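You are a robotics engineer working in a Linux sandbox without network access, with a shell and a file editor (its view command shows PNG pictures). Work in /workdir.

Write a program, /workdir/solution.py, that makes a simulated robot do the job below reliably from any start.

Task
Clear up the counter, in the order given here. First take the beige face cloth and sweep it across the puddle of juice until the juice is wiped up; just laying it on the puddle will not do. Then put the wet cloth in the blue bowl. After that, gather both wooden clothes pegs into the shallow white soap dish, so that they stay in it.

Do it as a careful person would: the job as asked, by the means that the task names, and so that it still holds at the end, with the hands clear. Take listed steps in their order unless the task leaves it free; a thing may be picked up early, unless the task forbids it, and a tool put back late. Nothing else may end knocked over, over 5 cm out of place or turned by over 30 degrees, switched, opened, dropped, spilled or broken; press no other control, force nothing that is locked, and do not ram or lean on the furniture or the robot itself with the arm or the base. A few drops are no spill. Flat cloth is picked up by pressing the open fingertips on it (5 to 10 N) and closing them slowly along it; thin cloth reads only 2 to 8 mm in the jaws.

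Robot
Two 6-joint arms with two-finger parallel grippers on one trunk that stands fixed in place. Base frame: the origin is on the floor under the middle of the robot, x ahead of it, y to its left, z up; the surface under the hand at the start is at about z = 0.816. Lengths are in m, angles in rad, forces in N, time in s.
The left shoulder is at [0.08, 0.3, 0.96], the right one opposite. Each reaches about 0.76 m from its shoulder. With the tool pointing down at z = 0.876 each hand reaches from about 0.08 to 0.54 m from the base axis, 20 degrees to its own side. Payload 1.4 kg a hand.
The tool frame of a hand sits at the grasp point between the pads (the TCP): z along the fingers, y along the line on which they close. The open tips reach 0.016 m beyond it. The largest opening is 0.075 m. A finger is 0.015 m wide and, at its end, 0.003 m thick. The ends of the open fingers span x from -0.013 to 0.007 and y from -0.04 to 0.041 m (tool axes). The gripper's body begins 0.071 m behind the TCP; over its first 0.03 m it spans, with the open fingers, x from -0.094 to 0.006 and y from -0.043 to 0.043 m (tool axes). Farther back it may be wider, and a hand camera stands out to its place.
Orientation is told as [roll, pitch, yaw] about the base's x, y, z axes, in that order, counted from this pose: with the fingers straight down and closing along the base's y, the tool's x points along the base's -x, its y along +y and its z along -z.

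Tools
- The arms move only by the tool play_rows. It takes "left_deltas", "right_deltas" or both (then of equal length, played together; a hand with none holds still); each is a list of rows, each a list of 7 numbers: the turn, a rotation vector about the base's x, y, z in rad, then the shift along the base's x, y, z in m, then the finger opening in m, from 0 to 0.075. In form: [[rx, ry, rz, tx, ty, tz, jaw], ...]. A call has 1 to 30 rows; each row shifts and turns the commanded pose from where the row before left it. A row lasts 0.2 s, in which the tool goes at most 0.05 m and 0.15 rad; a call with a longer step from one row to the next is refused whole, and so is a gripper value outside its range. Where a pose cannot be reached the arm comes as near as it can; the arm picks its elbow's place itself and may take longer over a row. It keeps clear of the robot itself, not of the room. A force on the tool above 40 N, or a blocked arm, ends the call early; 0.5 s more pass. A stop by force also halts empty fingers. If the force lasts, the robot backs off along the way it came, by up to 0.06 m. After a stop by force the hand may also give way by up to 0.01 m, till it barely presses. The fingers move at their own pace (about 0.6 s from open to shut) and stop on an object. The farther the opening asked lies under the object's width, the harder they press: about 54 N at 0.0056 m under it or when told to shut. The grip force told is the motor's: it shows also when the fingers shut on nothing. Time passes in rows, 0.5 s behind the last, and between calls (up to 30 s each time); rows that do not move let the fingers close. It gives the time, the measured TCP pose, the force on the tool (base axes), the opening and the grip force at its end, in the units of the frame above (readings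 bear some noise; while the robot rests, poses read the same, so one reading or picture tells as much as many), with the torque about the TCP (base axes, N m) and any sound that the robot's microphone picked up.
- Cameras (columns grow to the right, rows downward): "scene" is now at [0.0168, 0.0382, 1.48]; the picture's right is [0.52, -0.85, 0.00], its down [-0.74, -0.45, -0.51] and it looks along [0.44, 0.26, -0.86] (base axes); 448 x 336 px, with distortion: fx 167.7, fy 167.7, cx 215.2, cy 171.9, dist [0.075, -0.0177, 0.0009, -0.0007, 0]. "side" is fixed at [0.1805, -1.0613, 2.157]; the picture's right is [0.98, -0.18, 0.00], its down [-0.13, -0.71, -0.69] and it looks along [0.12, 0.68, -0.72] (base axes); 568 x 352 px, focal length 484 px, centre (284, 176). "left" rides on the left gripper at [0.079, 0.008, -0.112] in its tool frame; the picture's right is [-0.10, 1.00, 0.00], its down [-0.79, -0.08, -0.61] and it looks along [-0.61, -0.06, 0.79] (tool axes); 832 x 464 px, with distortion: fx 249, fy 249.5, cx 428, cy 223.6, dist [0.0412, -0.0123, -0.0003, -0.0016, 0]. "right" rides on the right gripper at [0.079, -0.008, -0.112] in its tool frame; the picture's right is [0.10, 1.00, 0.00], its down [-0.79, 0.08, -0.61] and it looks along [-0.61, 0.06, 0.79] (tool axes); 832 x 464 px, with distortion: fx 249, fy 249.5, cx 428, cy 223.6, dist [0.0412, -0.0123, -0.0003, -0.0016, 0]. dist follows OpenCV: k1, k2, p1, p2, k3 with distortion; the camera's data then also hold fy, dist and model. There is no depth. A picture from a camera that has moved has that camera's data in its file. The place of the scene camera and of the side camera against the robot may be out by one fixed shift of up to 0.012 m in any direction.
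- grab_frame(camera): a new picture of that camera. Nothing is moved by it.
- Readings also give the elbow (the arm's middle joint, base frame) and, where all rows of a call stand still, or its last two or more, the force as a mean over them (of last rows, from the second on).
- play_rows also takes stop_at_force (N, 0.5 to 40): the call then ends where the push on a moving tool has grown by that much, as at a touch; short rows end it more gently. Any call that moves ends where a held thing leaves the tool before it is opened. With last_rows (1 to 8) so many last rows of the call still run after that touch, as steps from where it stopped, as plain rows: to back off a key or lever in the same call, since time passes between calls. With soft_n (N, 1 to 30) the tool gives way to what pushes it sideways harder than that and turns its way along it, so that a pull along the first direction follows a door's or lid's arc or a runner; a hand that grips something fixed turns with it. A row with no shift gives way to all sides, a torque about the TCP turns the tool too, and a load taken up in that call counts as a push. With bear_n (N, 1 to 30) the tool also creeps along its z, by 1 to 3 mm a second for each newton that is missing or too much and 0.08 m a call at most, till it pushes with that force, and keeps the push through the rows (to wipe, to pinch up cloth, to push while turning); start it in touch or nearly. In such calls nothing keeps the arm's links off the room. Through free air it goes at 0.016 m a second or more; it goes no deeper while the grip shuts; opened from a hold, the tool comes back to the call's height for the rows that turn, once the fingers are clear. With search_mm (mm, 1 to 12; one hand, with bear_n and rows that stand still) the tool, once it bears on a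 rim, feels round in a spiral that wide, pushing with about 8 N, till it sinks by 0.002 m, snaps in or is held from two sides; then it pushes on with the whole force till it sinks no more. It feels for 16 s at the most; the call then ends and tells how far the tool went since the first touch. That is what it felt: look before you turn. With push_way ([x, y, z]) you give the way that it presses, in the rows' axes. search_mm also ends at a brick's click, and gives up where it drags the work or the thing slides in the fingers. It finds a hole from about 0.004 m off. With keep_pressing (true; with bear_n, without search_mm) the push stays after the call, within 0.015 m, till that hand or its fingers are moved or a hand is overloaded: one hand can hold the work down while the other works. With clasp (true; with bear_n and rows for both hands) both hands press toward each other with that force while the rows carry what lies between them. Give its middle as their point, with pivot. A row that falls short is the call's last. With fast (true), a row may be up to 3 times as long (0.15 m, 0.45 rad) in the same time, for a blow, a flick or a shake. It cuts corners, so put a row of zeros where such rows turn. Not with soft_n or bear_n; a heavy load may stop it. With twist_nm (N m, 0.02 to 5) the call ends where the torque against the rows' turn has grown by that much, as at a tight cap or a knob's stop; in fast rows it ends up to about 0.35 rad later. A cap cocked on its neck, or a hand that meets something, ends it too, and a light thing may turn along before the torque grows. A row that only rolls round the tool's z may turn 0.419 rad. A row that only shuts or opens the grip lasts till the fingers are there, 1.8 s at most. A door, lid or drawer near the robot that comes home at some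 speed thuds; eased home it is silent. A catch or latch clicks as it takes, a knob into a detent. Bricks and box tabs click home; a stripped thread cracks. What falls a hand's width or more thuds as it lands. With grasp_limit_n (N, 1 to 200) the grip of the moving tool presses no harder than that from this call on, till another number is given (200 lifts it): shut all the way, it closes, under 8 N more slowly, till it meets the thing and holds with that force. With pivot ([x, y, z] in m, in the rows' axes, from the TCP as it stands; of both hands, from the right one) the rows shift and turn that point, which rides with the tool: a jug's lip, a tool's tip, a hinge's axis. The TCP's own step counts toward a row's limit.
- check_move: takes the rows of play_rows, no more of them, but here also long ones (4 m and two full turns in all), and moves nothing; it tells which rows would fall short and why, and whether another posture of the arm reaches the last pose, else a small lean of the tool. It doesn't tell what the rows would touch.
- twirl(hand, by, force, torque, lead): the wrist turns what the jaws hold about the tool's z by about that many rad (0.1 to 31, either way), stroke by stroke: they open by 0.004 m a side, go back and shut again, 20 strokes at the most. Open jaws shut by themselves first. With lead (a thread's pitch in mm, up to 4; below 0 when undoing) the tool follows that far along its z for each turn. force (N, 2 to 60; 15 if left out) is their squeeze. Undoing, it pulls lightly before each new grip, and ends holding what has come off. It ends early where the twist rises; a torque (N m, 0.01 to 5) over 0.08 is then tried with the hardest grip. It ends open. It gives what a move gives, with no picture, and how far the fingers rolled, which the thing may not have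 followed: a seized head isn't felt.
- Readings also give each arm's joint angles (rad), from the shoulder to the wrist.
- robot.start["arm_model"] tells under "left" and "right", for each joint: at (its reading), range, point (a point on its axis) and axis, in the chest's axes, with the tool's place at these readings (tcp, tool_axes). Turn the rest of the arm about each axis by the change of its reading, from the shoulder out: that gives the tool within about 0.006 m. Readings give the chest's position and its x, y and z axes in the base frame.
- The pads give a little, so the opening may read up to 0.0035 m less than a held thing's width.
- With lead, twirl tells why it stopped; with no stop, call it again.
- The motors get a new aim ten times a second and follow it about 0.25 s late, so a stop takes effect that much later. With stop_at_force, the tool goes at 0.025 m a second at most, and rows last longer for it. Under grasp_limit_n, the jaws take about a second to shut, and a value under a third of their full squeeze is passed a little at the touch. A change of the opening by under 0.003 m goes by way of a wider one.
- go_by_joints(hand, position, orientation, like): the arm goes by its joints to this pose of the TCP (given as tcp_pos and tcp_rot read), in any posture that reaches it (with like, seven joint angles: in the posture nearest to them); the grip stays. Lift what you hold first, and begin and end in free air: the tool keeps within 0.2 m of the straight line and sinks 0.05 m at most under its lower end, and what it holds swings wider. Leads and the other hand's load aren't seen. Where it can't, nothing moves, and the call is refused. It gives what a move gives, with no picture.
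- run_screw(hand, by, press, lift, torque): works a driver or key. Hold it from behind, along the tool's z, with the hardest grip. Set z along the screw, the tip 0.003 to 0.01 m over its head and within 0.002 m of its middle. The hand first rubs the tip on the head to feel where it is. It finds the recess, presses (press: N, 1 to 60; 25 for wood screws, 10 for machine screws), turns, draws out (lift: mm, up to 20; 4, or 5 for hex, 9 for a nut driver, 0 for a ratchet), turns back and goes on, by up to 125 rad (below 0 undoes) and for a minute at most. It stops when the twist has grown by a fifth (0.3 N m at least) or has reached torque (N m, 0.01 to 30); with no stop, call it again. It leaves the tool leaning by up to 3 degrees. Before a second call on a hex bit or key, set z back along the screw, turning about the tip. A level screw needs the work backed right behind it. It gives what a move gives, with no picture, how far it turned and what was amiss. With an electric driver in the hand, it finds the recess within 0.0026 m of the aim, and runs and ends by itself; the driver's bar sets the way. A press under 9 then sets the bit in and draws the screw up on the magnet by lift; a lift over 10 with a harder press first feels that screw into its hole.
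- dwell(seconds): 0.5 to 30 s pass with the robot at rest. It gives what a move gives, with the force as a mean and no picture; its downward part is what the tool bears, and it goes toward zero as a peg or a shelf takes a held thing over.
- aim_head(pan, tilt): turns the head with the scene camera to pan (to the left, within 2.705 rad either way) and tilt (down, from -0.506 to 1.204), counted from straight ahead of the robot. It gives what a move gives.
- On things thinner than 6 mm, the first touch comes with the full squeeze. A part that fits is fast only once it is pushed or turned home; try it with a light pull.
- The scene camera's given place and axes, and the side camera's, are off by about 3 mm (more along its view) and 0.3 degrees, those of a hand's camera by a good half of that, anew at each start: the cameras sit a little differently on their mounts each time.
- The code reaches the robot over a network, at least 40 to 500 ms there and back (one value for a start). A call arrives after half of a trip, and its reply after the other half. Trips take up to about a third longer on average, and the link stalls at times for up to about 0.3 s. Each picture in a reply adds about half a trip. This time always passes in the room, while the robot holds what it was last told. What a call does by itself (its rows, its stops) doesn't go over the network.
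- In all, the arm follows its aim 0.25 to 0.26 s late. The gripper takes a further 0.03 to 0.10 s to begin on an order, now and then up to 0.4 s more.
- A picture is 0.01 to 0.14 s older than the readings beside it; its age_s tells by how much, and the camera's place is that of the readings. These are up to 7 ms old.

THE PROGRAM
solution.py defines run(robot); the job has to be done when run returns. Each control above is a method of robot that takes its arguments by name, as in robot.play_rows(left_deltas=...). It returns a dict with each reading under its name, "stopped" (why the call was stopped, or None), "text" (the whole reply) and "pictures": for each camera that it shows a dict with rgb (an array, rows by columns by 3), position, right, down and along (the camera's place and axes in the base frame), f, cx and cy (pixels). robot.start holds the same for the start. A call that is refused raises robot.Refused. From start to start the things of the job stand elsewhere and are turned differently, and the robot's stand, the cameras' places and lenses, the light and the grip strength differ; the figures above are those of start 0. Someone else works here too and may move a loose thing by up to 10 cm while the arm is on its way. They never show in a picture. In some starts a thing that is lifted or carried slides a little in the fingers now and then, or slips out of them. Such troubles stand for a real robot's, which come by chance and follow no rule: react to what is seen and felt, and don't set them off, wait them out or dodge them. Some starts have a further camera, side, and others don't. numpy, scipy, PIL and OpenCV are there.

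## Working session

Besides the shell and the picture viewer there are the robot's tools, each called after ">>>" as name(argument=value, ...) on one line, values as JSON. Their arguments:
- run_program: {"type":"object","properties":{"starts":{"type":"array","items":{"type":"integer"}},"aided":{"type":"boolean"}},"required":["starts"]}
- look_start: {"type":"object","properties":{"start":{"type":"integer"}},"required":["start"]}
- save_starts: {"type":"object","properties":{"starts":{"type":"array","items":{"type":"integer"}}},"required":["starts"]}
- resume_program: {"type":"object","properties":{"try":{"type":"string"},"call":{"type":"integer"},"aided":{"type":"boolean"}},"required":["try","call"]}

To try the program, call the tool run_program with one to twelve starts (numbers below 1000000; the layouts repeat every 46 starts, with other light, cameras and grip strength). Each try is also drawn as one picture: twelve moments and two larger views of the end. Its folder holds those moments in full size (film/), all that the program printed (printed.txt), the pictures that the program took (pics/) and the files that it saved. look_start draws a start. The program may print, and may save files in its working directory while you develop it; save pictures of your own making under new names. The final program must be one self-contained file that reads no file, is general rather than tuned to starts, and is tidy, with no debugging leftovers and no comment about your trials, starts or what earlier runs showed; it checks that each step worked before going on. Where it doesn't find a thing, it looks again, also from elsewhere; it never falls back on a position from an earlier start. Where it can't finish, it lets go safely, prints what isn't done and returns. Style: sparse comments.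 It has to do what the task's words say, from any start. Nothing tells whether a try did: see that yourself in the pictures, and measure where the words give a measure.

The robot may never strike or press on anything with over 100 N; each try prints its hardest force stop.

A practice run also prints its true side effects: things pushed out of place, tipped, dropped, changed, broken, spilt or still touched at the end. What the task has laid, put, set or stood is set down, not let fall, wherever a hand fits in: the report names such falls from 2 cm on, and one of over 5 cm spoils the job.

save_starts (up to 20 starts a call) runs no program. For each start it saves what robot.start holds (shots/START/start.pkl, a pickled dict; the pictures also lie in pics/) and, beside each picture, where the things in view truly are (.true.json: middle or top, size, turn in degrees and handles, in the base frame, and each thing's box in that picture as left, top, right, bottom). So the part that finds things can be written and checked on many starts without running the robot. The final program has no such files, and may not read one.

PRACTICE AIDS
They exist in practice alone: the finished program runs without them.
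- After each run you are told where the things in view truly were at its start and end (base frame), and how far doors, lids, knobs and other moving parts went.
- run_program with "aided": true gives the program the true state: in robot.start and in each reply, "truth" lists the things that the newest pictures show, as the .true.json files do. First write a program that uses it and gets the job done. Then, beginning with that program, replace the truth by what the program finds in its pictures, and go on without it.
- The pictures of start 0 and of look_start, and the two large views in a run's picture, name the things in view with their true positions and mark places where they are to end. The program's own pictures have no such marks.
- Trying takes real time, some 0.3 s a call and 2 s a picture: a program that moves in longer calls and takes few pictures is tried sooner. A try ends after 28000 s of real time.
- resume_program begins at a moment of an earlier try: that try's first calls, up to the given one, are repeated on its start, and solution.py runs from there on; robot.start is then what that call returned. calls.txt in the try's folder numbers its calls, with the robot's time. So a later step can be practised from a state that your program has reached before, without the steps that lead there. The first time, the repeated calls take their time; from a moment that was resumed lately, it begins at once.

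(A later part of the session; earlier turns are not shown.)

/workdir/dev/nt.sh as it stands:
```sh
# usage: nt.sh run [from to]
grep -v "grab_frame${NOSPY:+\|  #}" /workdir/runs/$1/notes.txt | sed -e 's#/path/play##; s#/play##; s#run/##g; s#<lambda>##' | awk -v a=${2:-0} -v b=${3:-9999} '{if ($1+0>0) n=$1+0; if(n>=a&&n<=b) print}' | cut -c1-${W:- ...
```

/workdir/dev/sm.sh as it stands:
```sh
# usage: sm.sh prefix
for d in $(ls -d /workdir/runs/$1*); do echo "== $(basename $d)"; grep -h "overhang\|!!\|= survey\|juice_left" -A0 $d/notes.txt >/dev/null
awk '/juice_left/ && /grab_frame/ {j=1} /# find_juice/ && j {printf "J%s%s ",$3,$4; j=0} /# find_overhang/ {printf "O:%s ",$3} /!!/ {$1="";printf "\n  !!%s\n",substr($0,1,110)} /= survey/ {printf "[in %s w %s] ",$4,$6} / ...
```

>>> run_program(starts=[230,231,232,233,234,237,239,242,244,268,271,274])

```text
start 230: the program ran to its end; ended at 224 s after 90 calls; force stops 0; side effects: none; picture: runs/023_start230/film.png
truly, at the start (base frame, m): face cloth middle [0.715, 0.378, 0.82]; small plastic bowl middle [0.515, 0.008, 0.852], turned 176.0 degrees; clothes peg middle [0.385, 0.293, 0.821], turned -11.0 degrees; soap dish middle [0.381, 0.492, 0.828], turned -101.0 degrees; clothes peg middle [0.361, 0.126, 0.821], turned 22.0 degrees; top towel drawer middle [0.543, 0.294, 0.657], slid to 0.0 (shut 0.0, open 0.4); nail brush middle [0.68, 0.18, 0.833], turned -5.0 degrees; sponge middle [0.68, 0.07, 0.832]
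truly, at the end (base frame, m): face cloth middle [0.509, 0.003, 0.852]; small plastic bowl middle [0.515, 0.008, 0.852], turned 176.0 degrees; clothes peg middle [0.35, 0.51, 0.83], turned 68.0 degrees; soap dish middle [0.371, 0.495, 0.828], turned -103.0 degrees; clothes peg middle [0.383, 0.505, 0.83], turned 66.0 degrees; nail brush middle [0.68, 0.18, 0.833], turned -5.0 degrees; sponge middle [0.68, 0.07, 0.832]
truly, parts that move: top towel drawer slides from 0 (shut) to 400 (open) mm: 0 at the start, 0 to 0 on the way, 0 at the end; shower gel bottle flip lid turns from 0 (shut) to 150 (open) degrees: -0 at the start, -0 to -0 on the way, -0 at the end; second towel drawer slides from 0 (shut) to 400 (open) mm: 0 at the start, 0 to 0 on the way, 0 at the end; conditioner bottle flip lid turns from 0 (shut) to 150 (open) degrees: -0 at the start, -0 to -0 on the way, -0 at the end; cream cleaner flip lid turns from 0 (shut) to 150 (open) degrees: -0 at the start, -0 to -0 on the way, -0 at the end; spray bottle trigger turns from 0 (shut) to 20 (open) degrees: -0 at the start, -0 to -0 on the way, -0 at the end

start 231: the program ran to its end; ended at 182 s after 79 calls; force stops 0; side effects: none; picture: runs/023_start231/film.png
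truly, at the start (base frame, m): face cloth middle [0.715, 0.278, 0.82]; small plastic bowl middle [0.52, 0.0, 0.852], turned -90.0 degrees; clothes peg middle [0.388, 0.258, 0.821], turned -134.0 degrees; soap dish middle [0.496, 0.372, 0.828], turned -92.0 degrees; clothes peg middle [0.388, 0.013, 0.821], turned 23.0 degrees; top towel drawer middle [0.543, 0.194, 0.657], slid to 0.0 (shut 0.0, open 0.4); nail brush middle [0.68, 0.08, 0.833], turned -5.0 degrees; sponge middle [0.68, -0.03, 0.832]; left cupboard door middle [0.359, -0.291, 0.443], turned to 0.0 degrees (shut 0.0, open 95.0)
truly, at the end (base frame, m): face cloth middle [0.519, -0.015, 0.85]; small plastic bowl middle [0.52, 0.0, 0.852], turned -90.0 degrees; clothes peg middle [0.514, 0.365, 0.83], turned -106.0 degrees; soap dish middle [0.496, 0.372, 0.828], turned -93.0 degrees; clothes peg middle [0.485, 0.371, 0.83], turned 73.0 degrees; sponge middle [0.68, -0.03, 0.832]; nail brush middle [0.68, 0.08, 0.833], turned -5.0 degrees; left cupboard door middle [0.359, -0.291, 0.443], turned to 0.0 degrees (shut 0.0, open 95.0); top towel drawer middle [0.543, 0.194, 0.657], slid to 0.0 (shut 0.0, open 0.4)
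truly, parts that move: top towel drawer slides from 0 (shut) to 400 (open) mm: 0 at the start, 0 to 0 on the way, 0 at the end; left cupboard door turns from 0 (shut) to 95 (open) degrees: 0 at the start, 0 to 0 on the way, 0 at the end; shower gel bottle flip lid turns from 0 (shut) to 150 (open) degrees: -0 at the start, -0 to -0 on the way, -0 at the end; conditioner bottle flip lid turns from 0 (shut) to 150 (open) degrees: -0 at the start, -0 to -0 on the way, -0 at the end; cream cleaner flip lid turns from 0 (shut) to 150 (open) degrees: -0 at the start, -0 to -0 on the way, -0 at the end; second towel drawer slides from 0 (shut) to 400 (open) mm: 0 at the start, 0 to 0 on the way, 0 at the end

start 232: the program ran to its end; ended at 206 s after 73 calls; force stops 0; side effects: none; picture: runs/023_start232/film.png
truly, at the start (base frame, m): face cloth middle [0.765, 0.328, 0.82]; small plastic bowl middle [0.504, -0.018, 0.852], turned -83.0 degrees; clothes peg middle [0.449, 0.296, 0.821], turned -44.0 degrees; soap dish middle [0.551, 0.418, 0.828], turned -33.0 degrees; clothes peg middle [0.42, 0.184, 0.821], turned 62.0 degrees; top towel drawer middle [0.593, 0.244, 0.657], slid to 0.0 (shut 0.0, open 0.4); nail brush middle [0.73, 0.13, 0.833], turned -5.0 degrees; sponge middle [0.73, 0.02, 0.832]; left cupboard door middle [0.409, -0.241, 0.443], turned to 0.0 degrees (shut 0.0, open 95.0)
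truly, at the end (base frame, m): face cloth middle [0.491, -0.018, 0.849]; small plastic bowl middle [0.504, -0.018, 0.852], turned -83.0 degrees; clothes peg middle [0.546, 0.409, 0.83], turned -17.0 degrees; soap dish middle [0.551, 0.418, 0.828], turned -32.0 degrees; clothes peg middle [0.557, 0.44, 0.83], turned -18.0 degrees; nail brush middle [0.73, 0.13, 0.833], turned -5.0 degrees; left cupboard door middle [0.409, -0.241, 0.443], turned to 0.0 degrees (shut 0.0, open 95.0)
truly, parts that move: top towel drawer slides from 0 (shut) to 400 (open) mm: 0 at the start, 0 to 0 on the way, 0 at the end; left cupboard door turns from 0 (shut) to 95 (open) degrees: 0 at the start, 0 to 0 on the way, 0 at the end; shower gel bottle flip lid turns from 0 (shut) to 150 (open) degrees: -0 at the start, -0 to -0 on the way, -0 at the end; conditioner bottle flip lid turns from 0 (shut) to 150 (open) degrees: -0 at the start, -0 to -0 on the way, -0 at the end; cream cleaner flip lid turns from 0 (shut) to 150 (open) degrees: -0 at the start, -0 to -0 on the way, -0 at the end; second towel drawer slides from 0 (shut) to 400 (open) mm: 0 at the start, 0 to 0 on the way, 0 at the end

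start 233: the program ran to its end; ended at 197 s after 76 calls; force stops 0; side effects: none; picture: runs/023_start233/film.png
truly, at the start (base frame, m): face cloth middle [0.765, 0.278, 0.82]; small plastic bowl middle [0.564, -0.082, 0.852], turned -84.0 degrees; clothes peg middle [0.411, 0.193, 0.821], turned -115.0 degrees; soap dish middle [0.481, 0.396, 0.828], turned 115.0 degrees; clothes peg middle [0.43, -0.006, 0.821], turned 116.0 degrees; top towel drawer middle [0.593, 0.194, 0.657], slid to 0.0 (shut 0.0, open 0.4); nail brush middle [0.73, 0.08, 0.833], turned -5.0 degrees; sponge middle [0.73, -0.03, 0.832]; left cupboard door middle [0.409, -0.291, 0.443], turned to 0.0 degrees (shut 0.0, open 95.0)
truly, at the end (base frame, m): face cloth middle [0.57, -0.066, 0.851]; small plastic bowl middle [0.564, -0.082, 0.852], turned -84.0 degrees; clothes peg middle [0.468, 0.399, 0.83], turned -86.0 degrees; soap dish middle [0.482, 0.396, 0.828], turned 115.0 degrees; clothes peg middle [0.495, 0.392, 0.83], turned -84.0 degrees; sponge middle [0.73, -0.03, 0.832]; nail brush middle [0.73, 0.08, 0.833], turned -5.0 degrees; left cupboard door middle [0.409, -0.291, 0.443], turned to 0.0 degrees (shut 0.0, open 95.0)
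truly, parts that move: top towel drawer slides from 0 (shut) to 400 (open) mm: 0 at the start, 0 to 0 on the way, 0 at the end; left cupboard door turns from 0 (shut) to 95 (open) degrees: 0 at the start, 0 to 0 on the way, 0 at the end; shower gel bottle flip lid turns from 0 (shut) to 150 (open) degrees: -0 at the start, -0 to -0 on the way, -0 at the end; conditioner bottle flip lid turns from 0 (shut) to 150 (open) degrees: -0 at the start, -0 to -0 on the way, -0 at the end; second towel drawer slides from 0 (shut) to 400 (open) mm: 0 at the start, 0 to 0 on the way, 0 at the end; cream cleaner flip lid turns from 0 (shut) to 150 (open) degrees: -0 at the start, -0 to -0 on the way, -0 at the end

start 234: the program ran to its end; ended at 244 s after 97 calls; force stops 0; side effects: none; picture: runs/023_start234/film.png
truly, at the start (base frame, m): face cloth middle [0.715, 0.278, 0.82]; small plastic bowl middle [0.519, 0.01, 0.852], turned 179.0 degrees; clothes peg middle [0.42, 0.303, 0.821], turned 99.0 degrees; soap dish middle [0.524, 0.421, 0.828], turned 178.0 degrees; clothes peg middle [0.39, -0.021, 0.821], turned -55.0 degrees; top towel drawer middle [0.543, 0.194, 0.657], slid to 0.0 (shut 0.0, open 0.4); nail brush middle [0.68, 0.08, 0.833], turned -5.0 degrees; sponge middle [0.68, -0.03, 0.832]; left cupboard door middle [0.359, -0.291, 0.443], turned to 0.0 degrees (shut 0.0, open 95.0)
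truly, at the end (base frame, m): face cloth middle [0.519, 0.02, 0.847]; small plastic bowl middle [0.519, 0.01, 0.852], turned 179.0 degrees; clothes peg middle [0.525, 0.411, 0.83], turned -178.0 degrees; soap dish middle [0.524, 0.423, 0.828], turned 178.0 degrees; clothes peg middle [0.518, 0.448, 0.829], turned 5.0 degrees; sponge middle [0.68, -0.03, 0.832]; nail brush middle [0.68, 0.08, 0.833], turned -5.0 degrees; left cupboard door middle [0.359, -0.291, 0.443], turned to 0.0 degrees (shut 0.0, open 95.0); top towel drawer middle [0.543, 0.194, 0.657], slid to 0.0 (shut 0.0, open 0.4)
truly, parts that move: top towel drawer slides from 0 (shut) to 400 (open) mm: 0 at the start, 0 to 0 on the way, 0 at the end; left cupboard door turns from 0 (shut) to 95 (open) degrees: 0 at the start, 0 to 0 on the way, 0 at the end; shower gel bottle flip lid turns from 0 (shut) to 150 (open) degrees: -0 at the start, -0 to -0 on the way, -0 at the end; conditioner bottle flip lid turns from 0 (shut) to 150 (open) degrees: -0 at the start, -0 to -0 on the way, -0 at the end; cream cleaner flip lid turns from 0 (shut) to 150 (open) degrees: -0 at the start, -0 to -0 on the way, -0 at the end; second towel drawer slides from 0 (shut) to 400 (open) mm: 0 at the start, 0 to 0 on the way, 0 at the end
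[call 68] Setback: the fingers did not shut on the peg alone

start 237: the program ran to its end; ended at 194 s after 81 calls; force stops 0; side effects: none; picture: runs/023_start237/film.png
truly, at the start (base frame, m): face cloth middle [0.765, 0.328, 0.82]; small plastic bowl middle [0.519, -0.015, 0.852], turned -67.0 degrees; clothes peg middle [0.457, 0.227, 0.821], turned 88.0 degrees; soap dish middle [0.563, 0.373, 0.828], turned -152.0 degrees; clothes peg middle [0.548, 0.16, 0.821], turned -18.0 degrees; top towel drawer middle [0.593, 0.244, 0.657], slid to 0.0 (shut 0.0, open 0.4); nail brush middle [0.73, 0.13, 0.833], turned -5.0 degrees; sponge middle [0.73, 0.02, 0.832]; left cupboard door middle [0.409, -0.241, 0.443], turned to 0.0 degrees (shut 0.0, open 95.0)
truly, at the end (base frame, m): face cloth middle [0.524, -0.009, 0.849]; small plastic bowl middle [0.519, -0.015, 0.852], turned -67.0 degrees; clothes peg middle [0.564, 0.362, 0.83], turned -171.0 degrees; soap dish middle [0.561, 0.374, 0.828], turned -151.0 degrees; clothes peg middle [0.555, 0.385, 0.83], turned 8.0 degrees; nail brush middle [0.73, 0.13, 0.833], turned -5.0 degrees; left cupboard door middle [0.409, -0.241, 0.443], turned to 0.0 degrees (shut 0.0, open 95.0)
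truly, parts that move: top towel drawer slides from 0 (shut) to 400 (open) mm: 0 at the start, 0 to 0 on the way, 0 at the end; left cupboard door turns from 0 (shut) to 95 (open) degrees: 0 at the start, 0 to 0 on the way, 0 at the end; shower gel bottle flip lid turns from 0 (shut) to 150 (open) degrees: -0 at the start, -0 to -0 on the way, -0 at the end; conditioner bottle flip lid turns from 0 (shut) to 150 (open) degrees: -0 at the start, -0 to -0 on the way, -0 at the end; cream cleaner flip lid turns from 0 (shut) to 150 (open) degrees: -0 at the start, -0 to -0 on the way, -0 at the end; second towel drawer slides from 0 (shut) to 400 (open) mm: 0 at the start, 0 to 0 on the way, 0 at the end

start 239: the program ran to its end; ended at 268 s after 99 calls; force stops 0; side effects: none; picture: runs/023_start239/film.png
truly, at the start (base frame, m): face cloth middle [0.715, 0.378, 0.82]; small plastic bowl middle [0.468, -0.014, 0.852], turned 165.0 degrees; clothes peg middle [0.478, 0.369, 0.821], turned 9.0 degrees; soap dish middle [0.5, 0.486, 0.828], turned -94.0 degrees; clothes peg middle [0.397, 0.269, 0.821], turned 55.0 degrees; top towel drawer middle [0.543, 0.294, 0.657], slid to 0.0 (shut 0.0, open 0.4); nail brush middle [0.68, 0.18, 0.833], turned -5.0 degrees; sponge middle [0.68, 0.07, 0.832]
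truly, at the end (base frame, m): face cloth middle [0.461, -0.009, 0.849]; small plastic bowl middle [0.468, -0.014, 0.852], turned 165.0 degrees; clothes peg middle [0.485, 0.481, 0.83], turned 70.0 degrees; soap dish middle [0.499, 0.485, 0.828], turned -95.0 degrees; clothes peg middle [0.518, 0.475, 0.831], turned 71.0 degrees; nail brush middle [0.68, 0.18, 0.833], turned -5.0 degrees; sponge middle [0.68, 0.07, 0.832]
truly, parts that move: top towel drawer slides from 0 (shut) to 400 (open) mm: 0 at the start, 0 to 0 on the way, 0 at the end; shower gel bottle flip lid turns from 0 (shut) to 150 (open) degrees: -0 at the start, -0 to -0 on the way, -0 at the end; conditioner bottle flip lid turns from 0 (shut) to 150 (open) degrees: -0 at the start, -0 to -0 on the way, -0 at the end; cream cleaner flip lid turns from 0 (shut) to 150 (open) degrees: -0 at the start, -0 to -0 on the way, -0 at the end; second towel drawer slides from 0 (shut) to 400 (open) mm: 0 at the start, 0 to 0 on the way, 0 at the end; spray bottle trigger turns from 0 (shut) to 20 (open) degrees: -0 at the start, -0 to -0 on the way, -0 at the end

start 242: the program ran to its end; ended at 206 s after 81 calls; force stops 0; side effects: none; picture: runs/023_start242/film.png
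truly, at the start (base frame, m): face cloth middle [0.715, 0.378, 0.82]; small plastic bowl middle [0.452, 0.013, 0.852], turned -71.0 degrees; clothes peg middle [0.379, 0.379, 0.821], turned 21.0 degrees; soap dish middle [0.455, 0.513, 0.828], turned 73.0 degrees; clothes peg middle [0.452, 0.168, 0.821], turned -53.0 degrees; top towel drawer middle [0.543, 0.294, 0.657], slid to 0.0 (shut 0.0, open 0.4); nail brush middle [0.68, 0.18, 0.833], turned -5.0 degrees; sponge middle [0.68, 0.07, 0.832]
truly, at the end (base frame, m): face cloth middle [0.451, 0.004, 0.85]; small plastic bowl middle [0.452, 0.013, 0.852], turned -71.0 degrees; clothes peg middle [0.463, 0.509, 0.83], turned 64.0 degrees; soap dish middle [0.453, 0.512, 0.828], turned 73.0 degrees; clothes peg middle [0.433, 0.515, 0.83], turned 65.0 degrees; nail brush middle [0.68, 0.18, 0.833], turned -5.0 degrees; sponge middle [0.68, 0.07, 0.832]
truly, parts that move: top towel drawer slides from 0 (shut) to 400 (open) mm: 0 at the start, 0 to 0 on the way, 0 at the end; shower gel bottle flip lid turns from 0 (shut) to 150 (open) degrees: -0 at the start, -0 to -0 on the way, -0 at the end; conditioner bottle flip lid turns from 0 (shut) to 150 (open) degrees: -0 at the start, -0 to -0 on the way, -0 at the end; cream cleaner flip lid turns from 0 (shut) to 150 (open) degrees: -0 at the start, -0 to -0 on the way, -0 at the end; second towel drawer slides from 0 (shut) to 400 (open) mm: 0 at the start, 0 to 0 on the way, 0 at the end; spray bottle trigger turns from 0 (shut) to 20 (open) degrees: -0 at the start, -0 to -0 on the way, -0 at the end

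start 244: the program ran to its end; ended at 234 s after 98 calls; force stops 0; side effects: none; picture: runs/023_start244/film.png
truly, at the start (base frame, m): face cloth middle [0.765, 0.278, 0.82]; small plastic bowl middle [0.51, -0.093, 0.852], turned -45.0 degrees; clothes peg middle [0.429, 0.173, 0.821], turned -164.0 degrees; soap dish middle [0.446, 0.352, 0.828], turned 3.0 degrees; clothes peg middle [0.42, 0.105, 0.821], turned 87.0 degrees; top towel drawer middle [0.593, 0.194, 0.657], slid to 0.0 (shut 0.0, open 0.4); nail brush middle [0.73, 0.08, 0.833], turned -5.0 degrees; sponge middle [0.73, -0.03, 0.832]; left cupboard door middle [0.409, -0.291, 0.443], turned to 0.0 degrees (shut 0.0, open 95.0)
truly, at the end (base frame, m): face cloth middle [0.518, -0.084, 0.849]; small plastic bowl middle [0.51, -0.093, 0.852], turned -45.0 degrees; clothes peg middle [0.443, 0.367, 0.83], turned -172.0 degrees; soap dish middle [0.446, 0.352, 0.828], turned 3.0 degrees; clothes peg middle [0.442, 0.338, 0.83], turned -172.0 degrees; sponge middle [0.73, -0.03, 0.832]; nail brush middle [0.73, 0.08, 0.833], turned -5.0 degrees; left cupboard door middle [0.409, -0.291, 0.443], turned to 0.0 degrees (shut 0.0, open 95.0)
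truly, parts that move: top towel drawer slides from 0 (shut) to 400 (open) mm: 0 at the start, 0 to 0 on the way, 0 at the end; left cupboard door turns from 0 (shut) to 95 (open) degrees: 0 at the start, 0 to 0 on the way, 0 at the end; shower gel bottle flip lid turns from 0 (shut) to 150 (open) degrees: -0 at the start, -0 to -0 on the way, -0 at the end; conditioner bottle flip lid turns from 0 (shut) to 150 (open) degrees: -0 at the start, -0 to -0 on the way, -0 at the end; cream cleaner flip lid turns from 0 (shut) to 150 (open) degrees: -0 at the start, -0 to -0 on the way, -0 at the end; second towel drawer slides from 0 (shut) to 400 (open) mm: 0 at the start, 0 to 0 on the way, 0 at the end; spray bottle trigger turns from 0 (shut) to 20 (open) degrees: -0 at the start, -0 to -0 on the way, -0 at the end
[call 49] Setback: the fingers did not shut on the peg alone

start 268: the program ran to its end; ended at 204 s after 75 calls; force stops 0; side effects: none; picture: runs/023_start268/film.png
truly, at the start (base frame, m): face cloth middle [0.715, 0.278, 0.82]; small plastic bowl middle [0.488, -0.117, 0.852], turned -94.0 degrees; clothes peg middle [0.394, 0.277, 0.821], turned 134.0 degrees; soap dish middle [0.473, 0.416, 0.828], turned 88.0 degrees; clothes peg middle [0.412, 0.07, 0.821], turned 44.0 degrees; top towel drawer middle [0.543, 0.194, 0.657], slid to 0.0 (shut 0.0, open 0.4); nail brush middle [0.68, 0.08, 0.833], turned -5.0 degrees; sponge middle [0.68, -0.03, 0.832]; left cupboard door middle [0.359, -0.291, 0.443], turned to 0.0 degrees (shut 0.0, open 95.0)
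truly, at the end (base frame, m): face cloth middle [0.486, -0.131, 0.853]; small plastic bowl middle [0.488, -0.117, 0.852], turned -94.0 degrees; clothes peg middle [0.456, 0.417, 0.83], turned -106.0 degrees; soap dish middle [0.473, 0.416, 0.828], turned 88.0 degrees; clothes peg middle [0.487, 0.413, 0.83], turned 75.0 degrees; nail brush middle [0.68, 0.08, 0.833], turned -5.0 degrees; sponge middle [0.68, -0.03, 0.832]; left cupboard door middle [0.359, -0.291, 0.443], turned to 0.0 degrees (shut 0.0, open 95.0); top towel drawer middle [0.543, 0.194, 0.657], slid to 0.0 (shut 0.0, open 0.4)
truly, parts that move: top towel drawer slides from 0 (shut) to 400 (open) mm: 0 at the start, 0 to 0 on the way, 0 at the end; left cupboard door turns from 0 (shut) to 95 (open) degrees: 0 at the start, 0 to 0 on the way, 0 at the end; shower gel bottle flip lid turns from 0 (shut) to 150 (open) degrees: -0 at the start, -0 to -0 on the way, -0 at the end; conditioner bottle flip lid turns from 0 (shut) to 150 (open) degrees: -0 at the start, -0 to -0 on the way, -0 at the end; cream cleaner flip lid turns from 0 (shut) to 150 (open) degrees: -0 at the start, -0 to -0 on the way, -0 at the end; second towel drawer slides from 0 (shut) to 400 (open) mm: 0 at the start, 0 to 0 on the way, 0 at the end

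start 271: the program ran to its end; ended at 202 s after 86 calls; force stops 0; side effects: none; picture: runs/023_start271/film.png
truly, at the start (base frame, m): face cloth middle [0.765, 0.328, 0.82]; small plastic bowl middle [0.502, 0.013, 0.852], turned 99.0 degrees; clothes peg middle [0.557, 0.327, 0.821], turned 157.0 degrees; soap dish middle [0.425, 0.37, 0.828], turned 84.0 degrees; clothes peg middle [0.421, 0.201, 0.821], turned -161.0 degrees; top towel drawer middle [0.593, 0.244, 0.657], slid to 0.0 (shut 0.0, open 0.4); nail brush middle [0.73, 0.13, 0.833], turned -5.0 degrees; sponge middle [0.73, 0.02, 0.832]; left cupboard door middle [0.409, -0.241, 0.443], turned to 0.0 degrees (shut 0.0, open 95.0)
truly, at the end (base frame, m): face cloth middle [0.495, -0.008, 0.851]; small plastic bowl middle [0.502, 0.013, 0.852], turned 99.0 degrees; clothes peg middle [0.413, 0.375, 0.83], turned -110.0 degrees; soap dish middle [0.426, 0.37, 0.828], turned 84.0 degrees; clothes peg middle [0.443, 0.369, 0.83], turned -109.0 degrees; nail brush middle [0.73, 0.13, 0.833], turned -5.0 degrees; left cupboard door middle [0.409, -0.241, 0.443], turned to 0.0 degrees (shut 0.0, open 95.0)
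truly, parts that move: top towel drawer slides from 0 (shut) to 400 (open) mm: 0 at the start, 0 to 0 on the way, 0 at the end; left cupboard door turns from 0 (shut) to 95 (open) degrees: 0 at the start, 0 to 0 on the way, 0 at the end; shower gel bottle flip lid turns from 0 (shut) to 150 (open) degrees: -0 at the start, -0 to -0 on the way, -0 at the end; conditioner bottle flip lid turns from 0 (shut) to 150 (open) degrees: -0 at the start, -0 to -0 on the way, -0 at the end; cream cleaner flip lid turns from 0 (shut) to 150 (open) degrees: -0 at the start, -0 to -0 on the way, -0 at the end; second towel drawer slides from 0 (shut) to 400 (open) mm: 0 at the start, 0 to 0 on the way, 0 at the end
[call 43] Setback: the fingers did not shut on the peg alone

start 274: the program ran to its end; ended at 168 s after 71 calls; force stops 0; side effects: none; picture: runs/023_start274/film.png
truly, at the start (base frame, m): face cloth middle [0.765, 0.328, 0.82]; small plastic bowl middle [0.456, 0.024, 0.852], turned -176.0 degrees; clothes peg middle [0.462, 0.307, 0.821], turned 96.0 degrees; soap dish middle [0.511, 0.445, 0.828], turned 150.0 degrees; clothes peg middle [0.442, 0.156, 0.821], turned -49.0 degrees; top towel drawer middle [0.593, 0.244, 0.657], slid to 0.0 (shut 0.0, open 0.4); nail brush middle [0.73, 0.13, 0.833], turned -5.0 degrees; sponge middle [0.73, 0.02, 0.832]; left cupboard door middle [0.409, -0.241, 0.443], turned to 0.0 degrees (shut 0.0, open 95.0)
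truly, at the end (base frame, m): face cloth middle [0.452, 0.027, 0.848]; small plastic bowl middle [0.456, 0.024, 0.852], turned -176.0 degrees; clothes peg middle [0.511, 0.435, 0.83], turned 168.0 degrees; soap dish middle [0.51, 0.446, 0.828], turned 150.0 degrees; clothes peg middle [0.511, 0.469, 0.83], turned -12.0 degrees; nail brush middle [0.73, 0.13, 0.833], turned -5.0 degrees; left cupboard door middle [0.409, -0.241, 0.443], turned to 0.0 degrees (shut 0.0, open 95.0)
truly, parts that move: top towel drawer slides from 0 (shut) to 400 (open) mm: 0 at the start, 0 to 0 on the way, 0 at the end; left cupboard door turns from 0 (shut) to 95 (open) degrees: 0 at the start, 0 to 0 on the way, 0 at the end; shower gel bottle flip lid turns from 0 (shut) to 150 (open) degrees: -0 at the start, -0 to -0 on the way, -0 at the end; conditioner bottle flip lid turns from 0 (shut) to 150 (open) degrees: -0 at the start, -0 to -0 on the way, -0 at the end; cream cleaner flip lid turns from 0 (shut) to 150 (open) degrees: -0 at the start, -0 to -0 on the way, -0 at the end; second towel drawer slides from 0 (shut) to 400 (open) mm: 0 at the start, 0 to 0 on the way, 0 at the end; spray bottle trigger turns from 0 (shut) to 20 (open) degrees: -0 at the start, -0 to -0 on the way, -0 at the end
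```

```bash
cd /workdir; sh dev/sm.sh 023 | tr '\n' ' ' | sed 's/== /\n/g; s/\[in 1.0 w True\]/✓/g; s/  */ /g'; echo; for r in 234:58:80 244:40:60 271:34:55; do IFS=: read a b c <<< $r; echo == $a; W=150 sh dev/nt.sh 023_start$a $b $c | grep "find_pegs\|pick_peg/set\|press\|approach" | head -11; done; cat dev/t13.py; cd dev; python3 t13.py 023
```

```text
023_start230 [in 0 w False] P0.0035/50.0 J(25,1.0) J(0,1.0) O:None ✓ ✓ ✓ 
023_start231 [in 0 w False] P0.004/58.0 J(0,1.0) O:None ✓ ✓ ✓ 
023_start232 [in 0 w False] P0.0041/57.3 J(0,0.99) O:None ✓ ✓ ✓ 
023_start233 [in 0 w False] P0.0038/55.4 J(0,0.98) O:None ✓ ✓ ✓ 
023_start234 [in 0 w False] P0.0073/18.9 J(126,1.0) J(0,1.0) O:None ✓ ✓ !! Setback: the fingers did not shut on the peg alone ✓ ✓ 
023_start237 [in 0 w False] P0.0039/56.6 J(231,1.0) J(0,1.0) O:None ✓ ✓ ✓ 
023_start239 [in 0 w False] P0.0038/50.4 J(255,1.0) J(0,1.0) O:None ✓ ✓ ✓ ✓ 
023_start242 [in 0 w False] P0.0037/54.5 J(81,1.0) J(0,0.97) O:None ✓ ✓ ✓ 
023_start244 [in 0 w False] P0.0053/54.0 J(272,1.0) J(0,1.0) O:None ✓ !! Setback: the fingers did not shut on the peg alone ✓ ✓ ✓ 
023_start268 [in 0 w False] P0.0072/8.1 J(0,1.0) O:None ✓ ✓ ✓ 
023_start271 [in 0 w False] P0.0041/53.5 J(0,0.89) O:None [in 0.9957 w True] !! Setback: the fingers did not shut on the peg alone [in 0.9946 w True] [in 0.9921 w True] [in 0.9919 w True] 
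023_start274 [in 0 w False] P0.0064/5.4 J(0,1.0) O:None ✓ ✓ ✓ 
== 234
   # find_pegs [[0.526, 0.406, -3.099, 0.009], [0.391, -0.026, 2.18, 0.0]]
   # find_pegs [[0.528, 0.407, -3.098, 0.009]]
   # find_pegs [[0.388, -0.034, 2.182, 0.0]]
64 173.7 approach/move/follow [0.3865, -0.0326, 0.857] [  9.  -3. -54.] F [1.4, -1.0, 2.6] jaw 0.04 0.0 
65 174.6 touch_down/approach/shift [0.3852, -0.0333, 0.8508] [  9.  -3. -54.] F [1.0, 0.4, 1.8] jaw 0.04 0.0 
66 176.3 touch_down/press/shift [0.3858, -0.0342, 0.8384] [  9.  -3. -54.] F [4.9, -5.3, 6.4] jaw 0.0395 0.1 
67 178.0 move_peg/pick_peg/set_jaw [0.3811, -0.038, 0.8355] [  8.  -3. -55.] F [-2.9, 3.0, 5.3] jaw 0.0 44.8 
68 179.7 move_peg/pick_peg/set_jaw [0.3837, -0.0363, 0.8377] [  9.  -3. -55.] F [1.6, -2.6, 1.1] jaw 0.0148 0.0 
   # find_pegs [[0.524, 0.407, -3.094, 0.009], [0.382, -0.081, 2.153, 0.0]]
   # find_pegs [[0.528, 0.406, -3.098, 0.009]]
   # find_pegs [[0.376, -0.093, 2.148, 0.0]]
== 244
   # find_pegs [[0.422, 0.101, 1.527, 0.0], [0.429, 0.17, -2.857, 0.0]]
   # find_pegs [[0.42, 0.1, 1.516, 0.0], [0.427, 0.169, -2.864, 0.0]]
   # find_pegs [[0.426, 0.17, -2.871, 0.0], [0.418, 0.102, 1.517, 0.0]]
46 129.7 approach/move/follow [0.4195, 0.1048, 0.8487] [  1.  -2. -91.] F [0.7, 0.7, 1.6] jaw 0.0402 0.1 
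47 131.2 touch_down/press/shift [0.4196, 0.1045, 0.8316] [  1.  -2. -91.] F [2.1, -0.9, 5.5] jaw 0.0402 0.2 
48 132.9 move_peg/pick_peg/set_jaw [0.4156, 0.105, 0.8312] [  0.  -2. -91.] F [-0.1, 0.1, 5.7] jaw 0.0 41.8 
49 134.5 move_peg/pick_peg/set_jaw [0.4131, 0.1057, 0.8321] [ -1.  -2. -91.] F [2.0, -1.1, 2.0] jaw 0.0151 0.1 
   # find_pegs [[0.5, 0.048, 1.418, 0.0], [0.428, 0.17, -2.858, 0.0]]
   # find_pegs [[0.498, 0.048, 1.411, 0.0], [0.427, 0.169, -2.863, 0.0]]
   # find_pegs [[0.428, 0.17, -2.867, 0.0]]
59 158.6 approach/move/follow [0.4268, 0.1694, 0.8445] [-2. -1. 17.] F [0.7, -0.5, 1.6] jaw 0.0402 0.1 
== 271
   # find_pegs [[0.562, 0.325, 2.737, 0.0]]
   # find_pegs [[0.558, 0.33, 2.739, 0.0]]
39 104.7 approach/move/follow [0.5533, 0.3294, 0.8534] [ -0. -12. -20.] F [2.1, -0.9, 1.4] jaw 0.04 0.0 
40 105.6 touch_down/approach/shift [0.5546, 0.3313, 0.8494] [ -0. -12. -20.] F [-7.0, -1.5, 2.0] jaw 0.04 0.1 
41 107.1 touch_down/press/shift [0.5556, 0.3327, 0.8327] [ -0. -13. -20.] F [4.3, -0.5, 6.2] jaw 0.04 0.0 
42 108.7 move_peg/pick_peg/set_jaw [0.5559, 0.332, 0.8327] [ -0. -13. -20.] F [-6.8, -0.3, 3.2] jaw 0.0 36.5 
43 110.0 move_peg/pick_peg/set_jaw [0.5572, 0.3329, 0.833] [ -0. -13. -20.] F [0.5, -0.1, 4.4] jaw 0.0153 0.5 
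   # find_pegs [[0.416, 0.198, -2.692, 0.0], [0.491, 0.271, 2.975, 0.0]]
   # find_pegs [[0.494, 0.271, 2.968, 0.0]]
   # find_pegs [[0.415, 0.202, -2.683, 0.0], [0.491, 0.274, 2.973, 0.0]]
53 132.5 approach/move/follow [0.4875, 0.2748, 0.8482] [-1. -2. -6.] F [0.6, -0.1, 1.5] jaw 0.04 0.1 
from rp import *
ims=[]
for r in runs(sys.argv[1]):
    L=open(f'/workdir/runs/{r}/notes.txt').read().split('\n')
    idx=[int(l.split()[0]) for l in L if 'grab_frame' in l and 'juice_left' in l]
    vs=views(r);pud=find_puddle(vs[2]);m=pud.mean(0)
    for v in [vs[2]]+[v for v in vs if v.call in idx]+[vs[-1]]:
        plan=v.plan(0,around(m,.1),.001);im=rgbplan(v,plan).astype(float);im=np.clip((im-im.mean(2,keepdims=True))*2+im*1.2,0,255).astype(np.uint8)
        edge=cKDTree(pud).query(plan.xy)[0]<.003;im[edge&~morph(edge,cv2.MORPH_ERODE,3)]=(0,255,0)
        ims.append(up(im,r[4:]+' '+str(v.call)))
sheet(ims,8,'a.png');print(len(ims))
42
```

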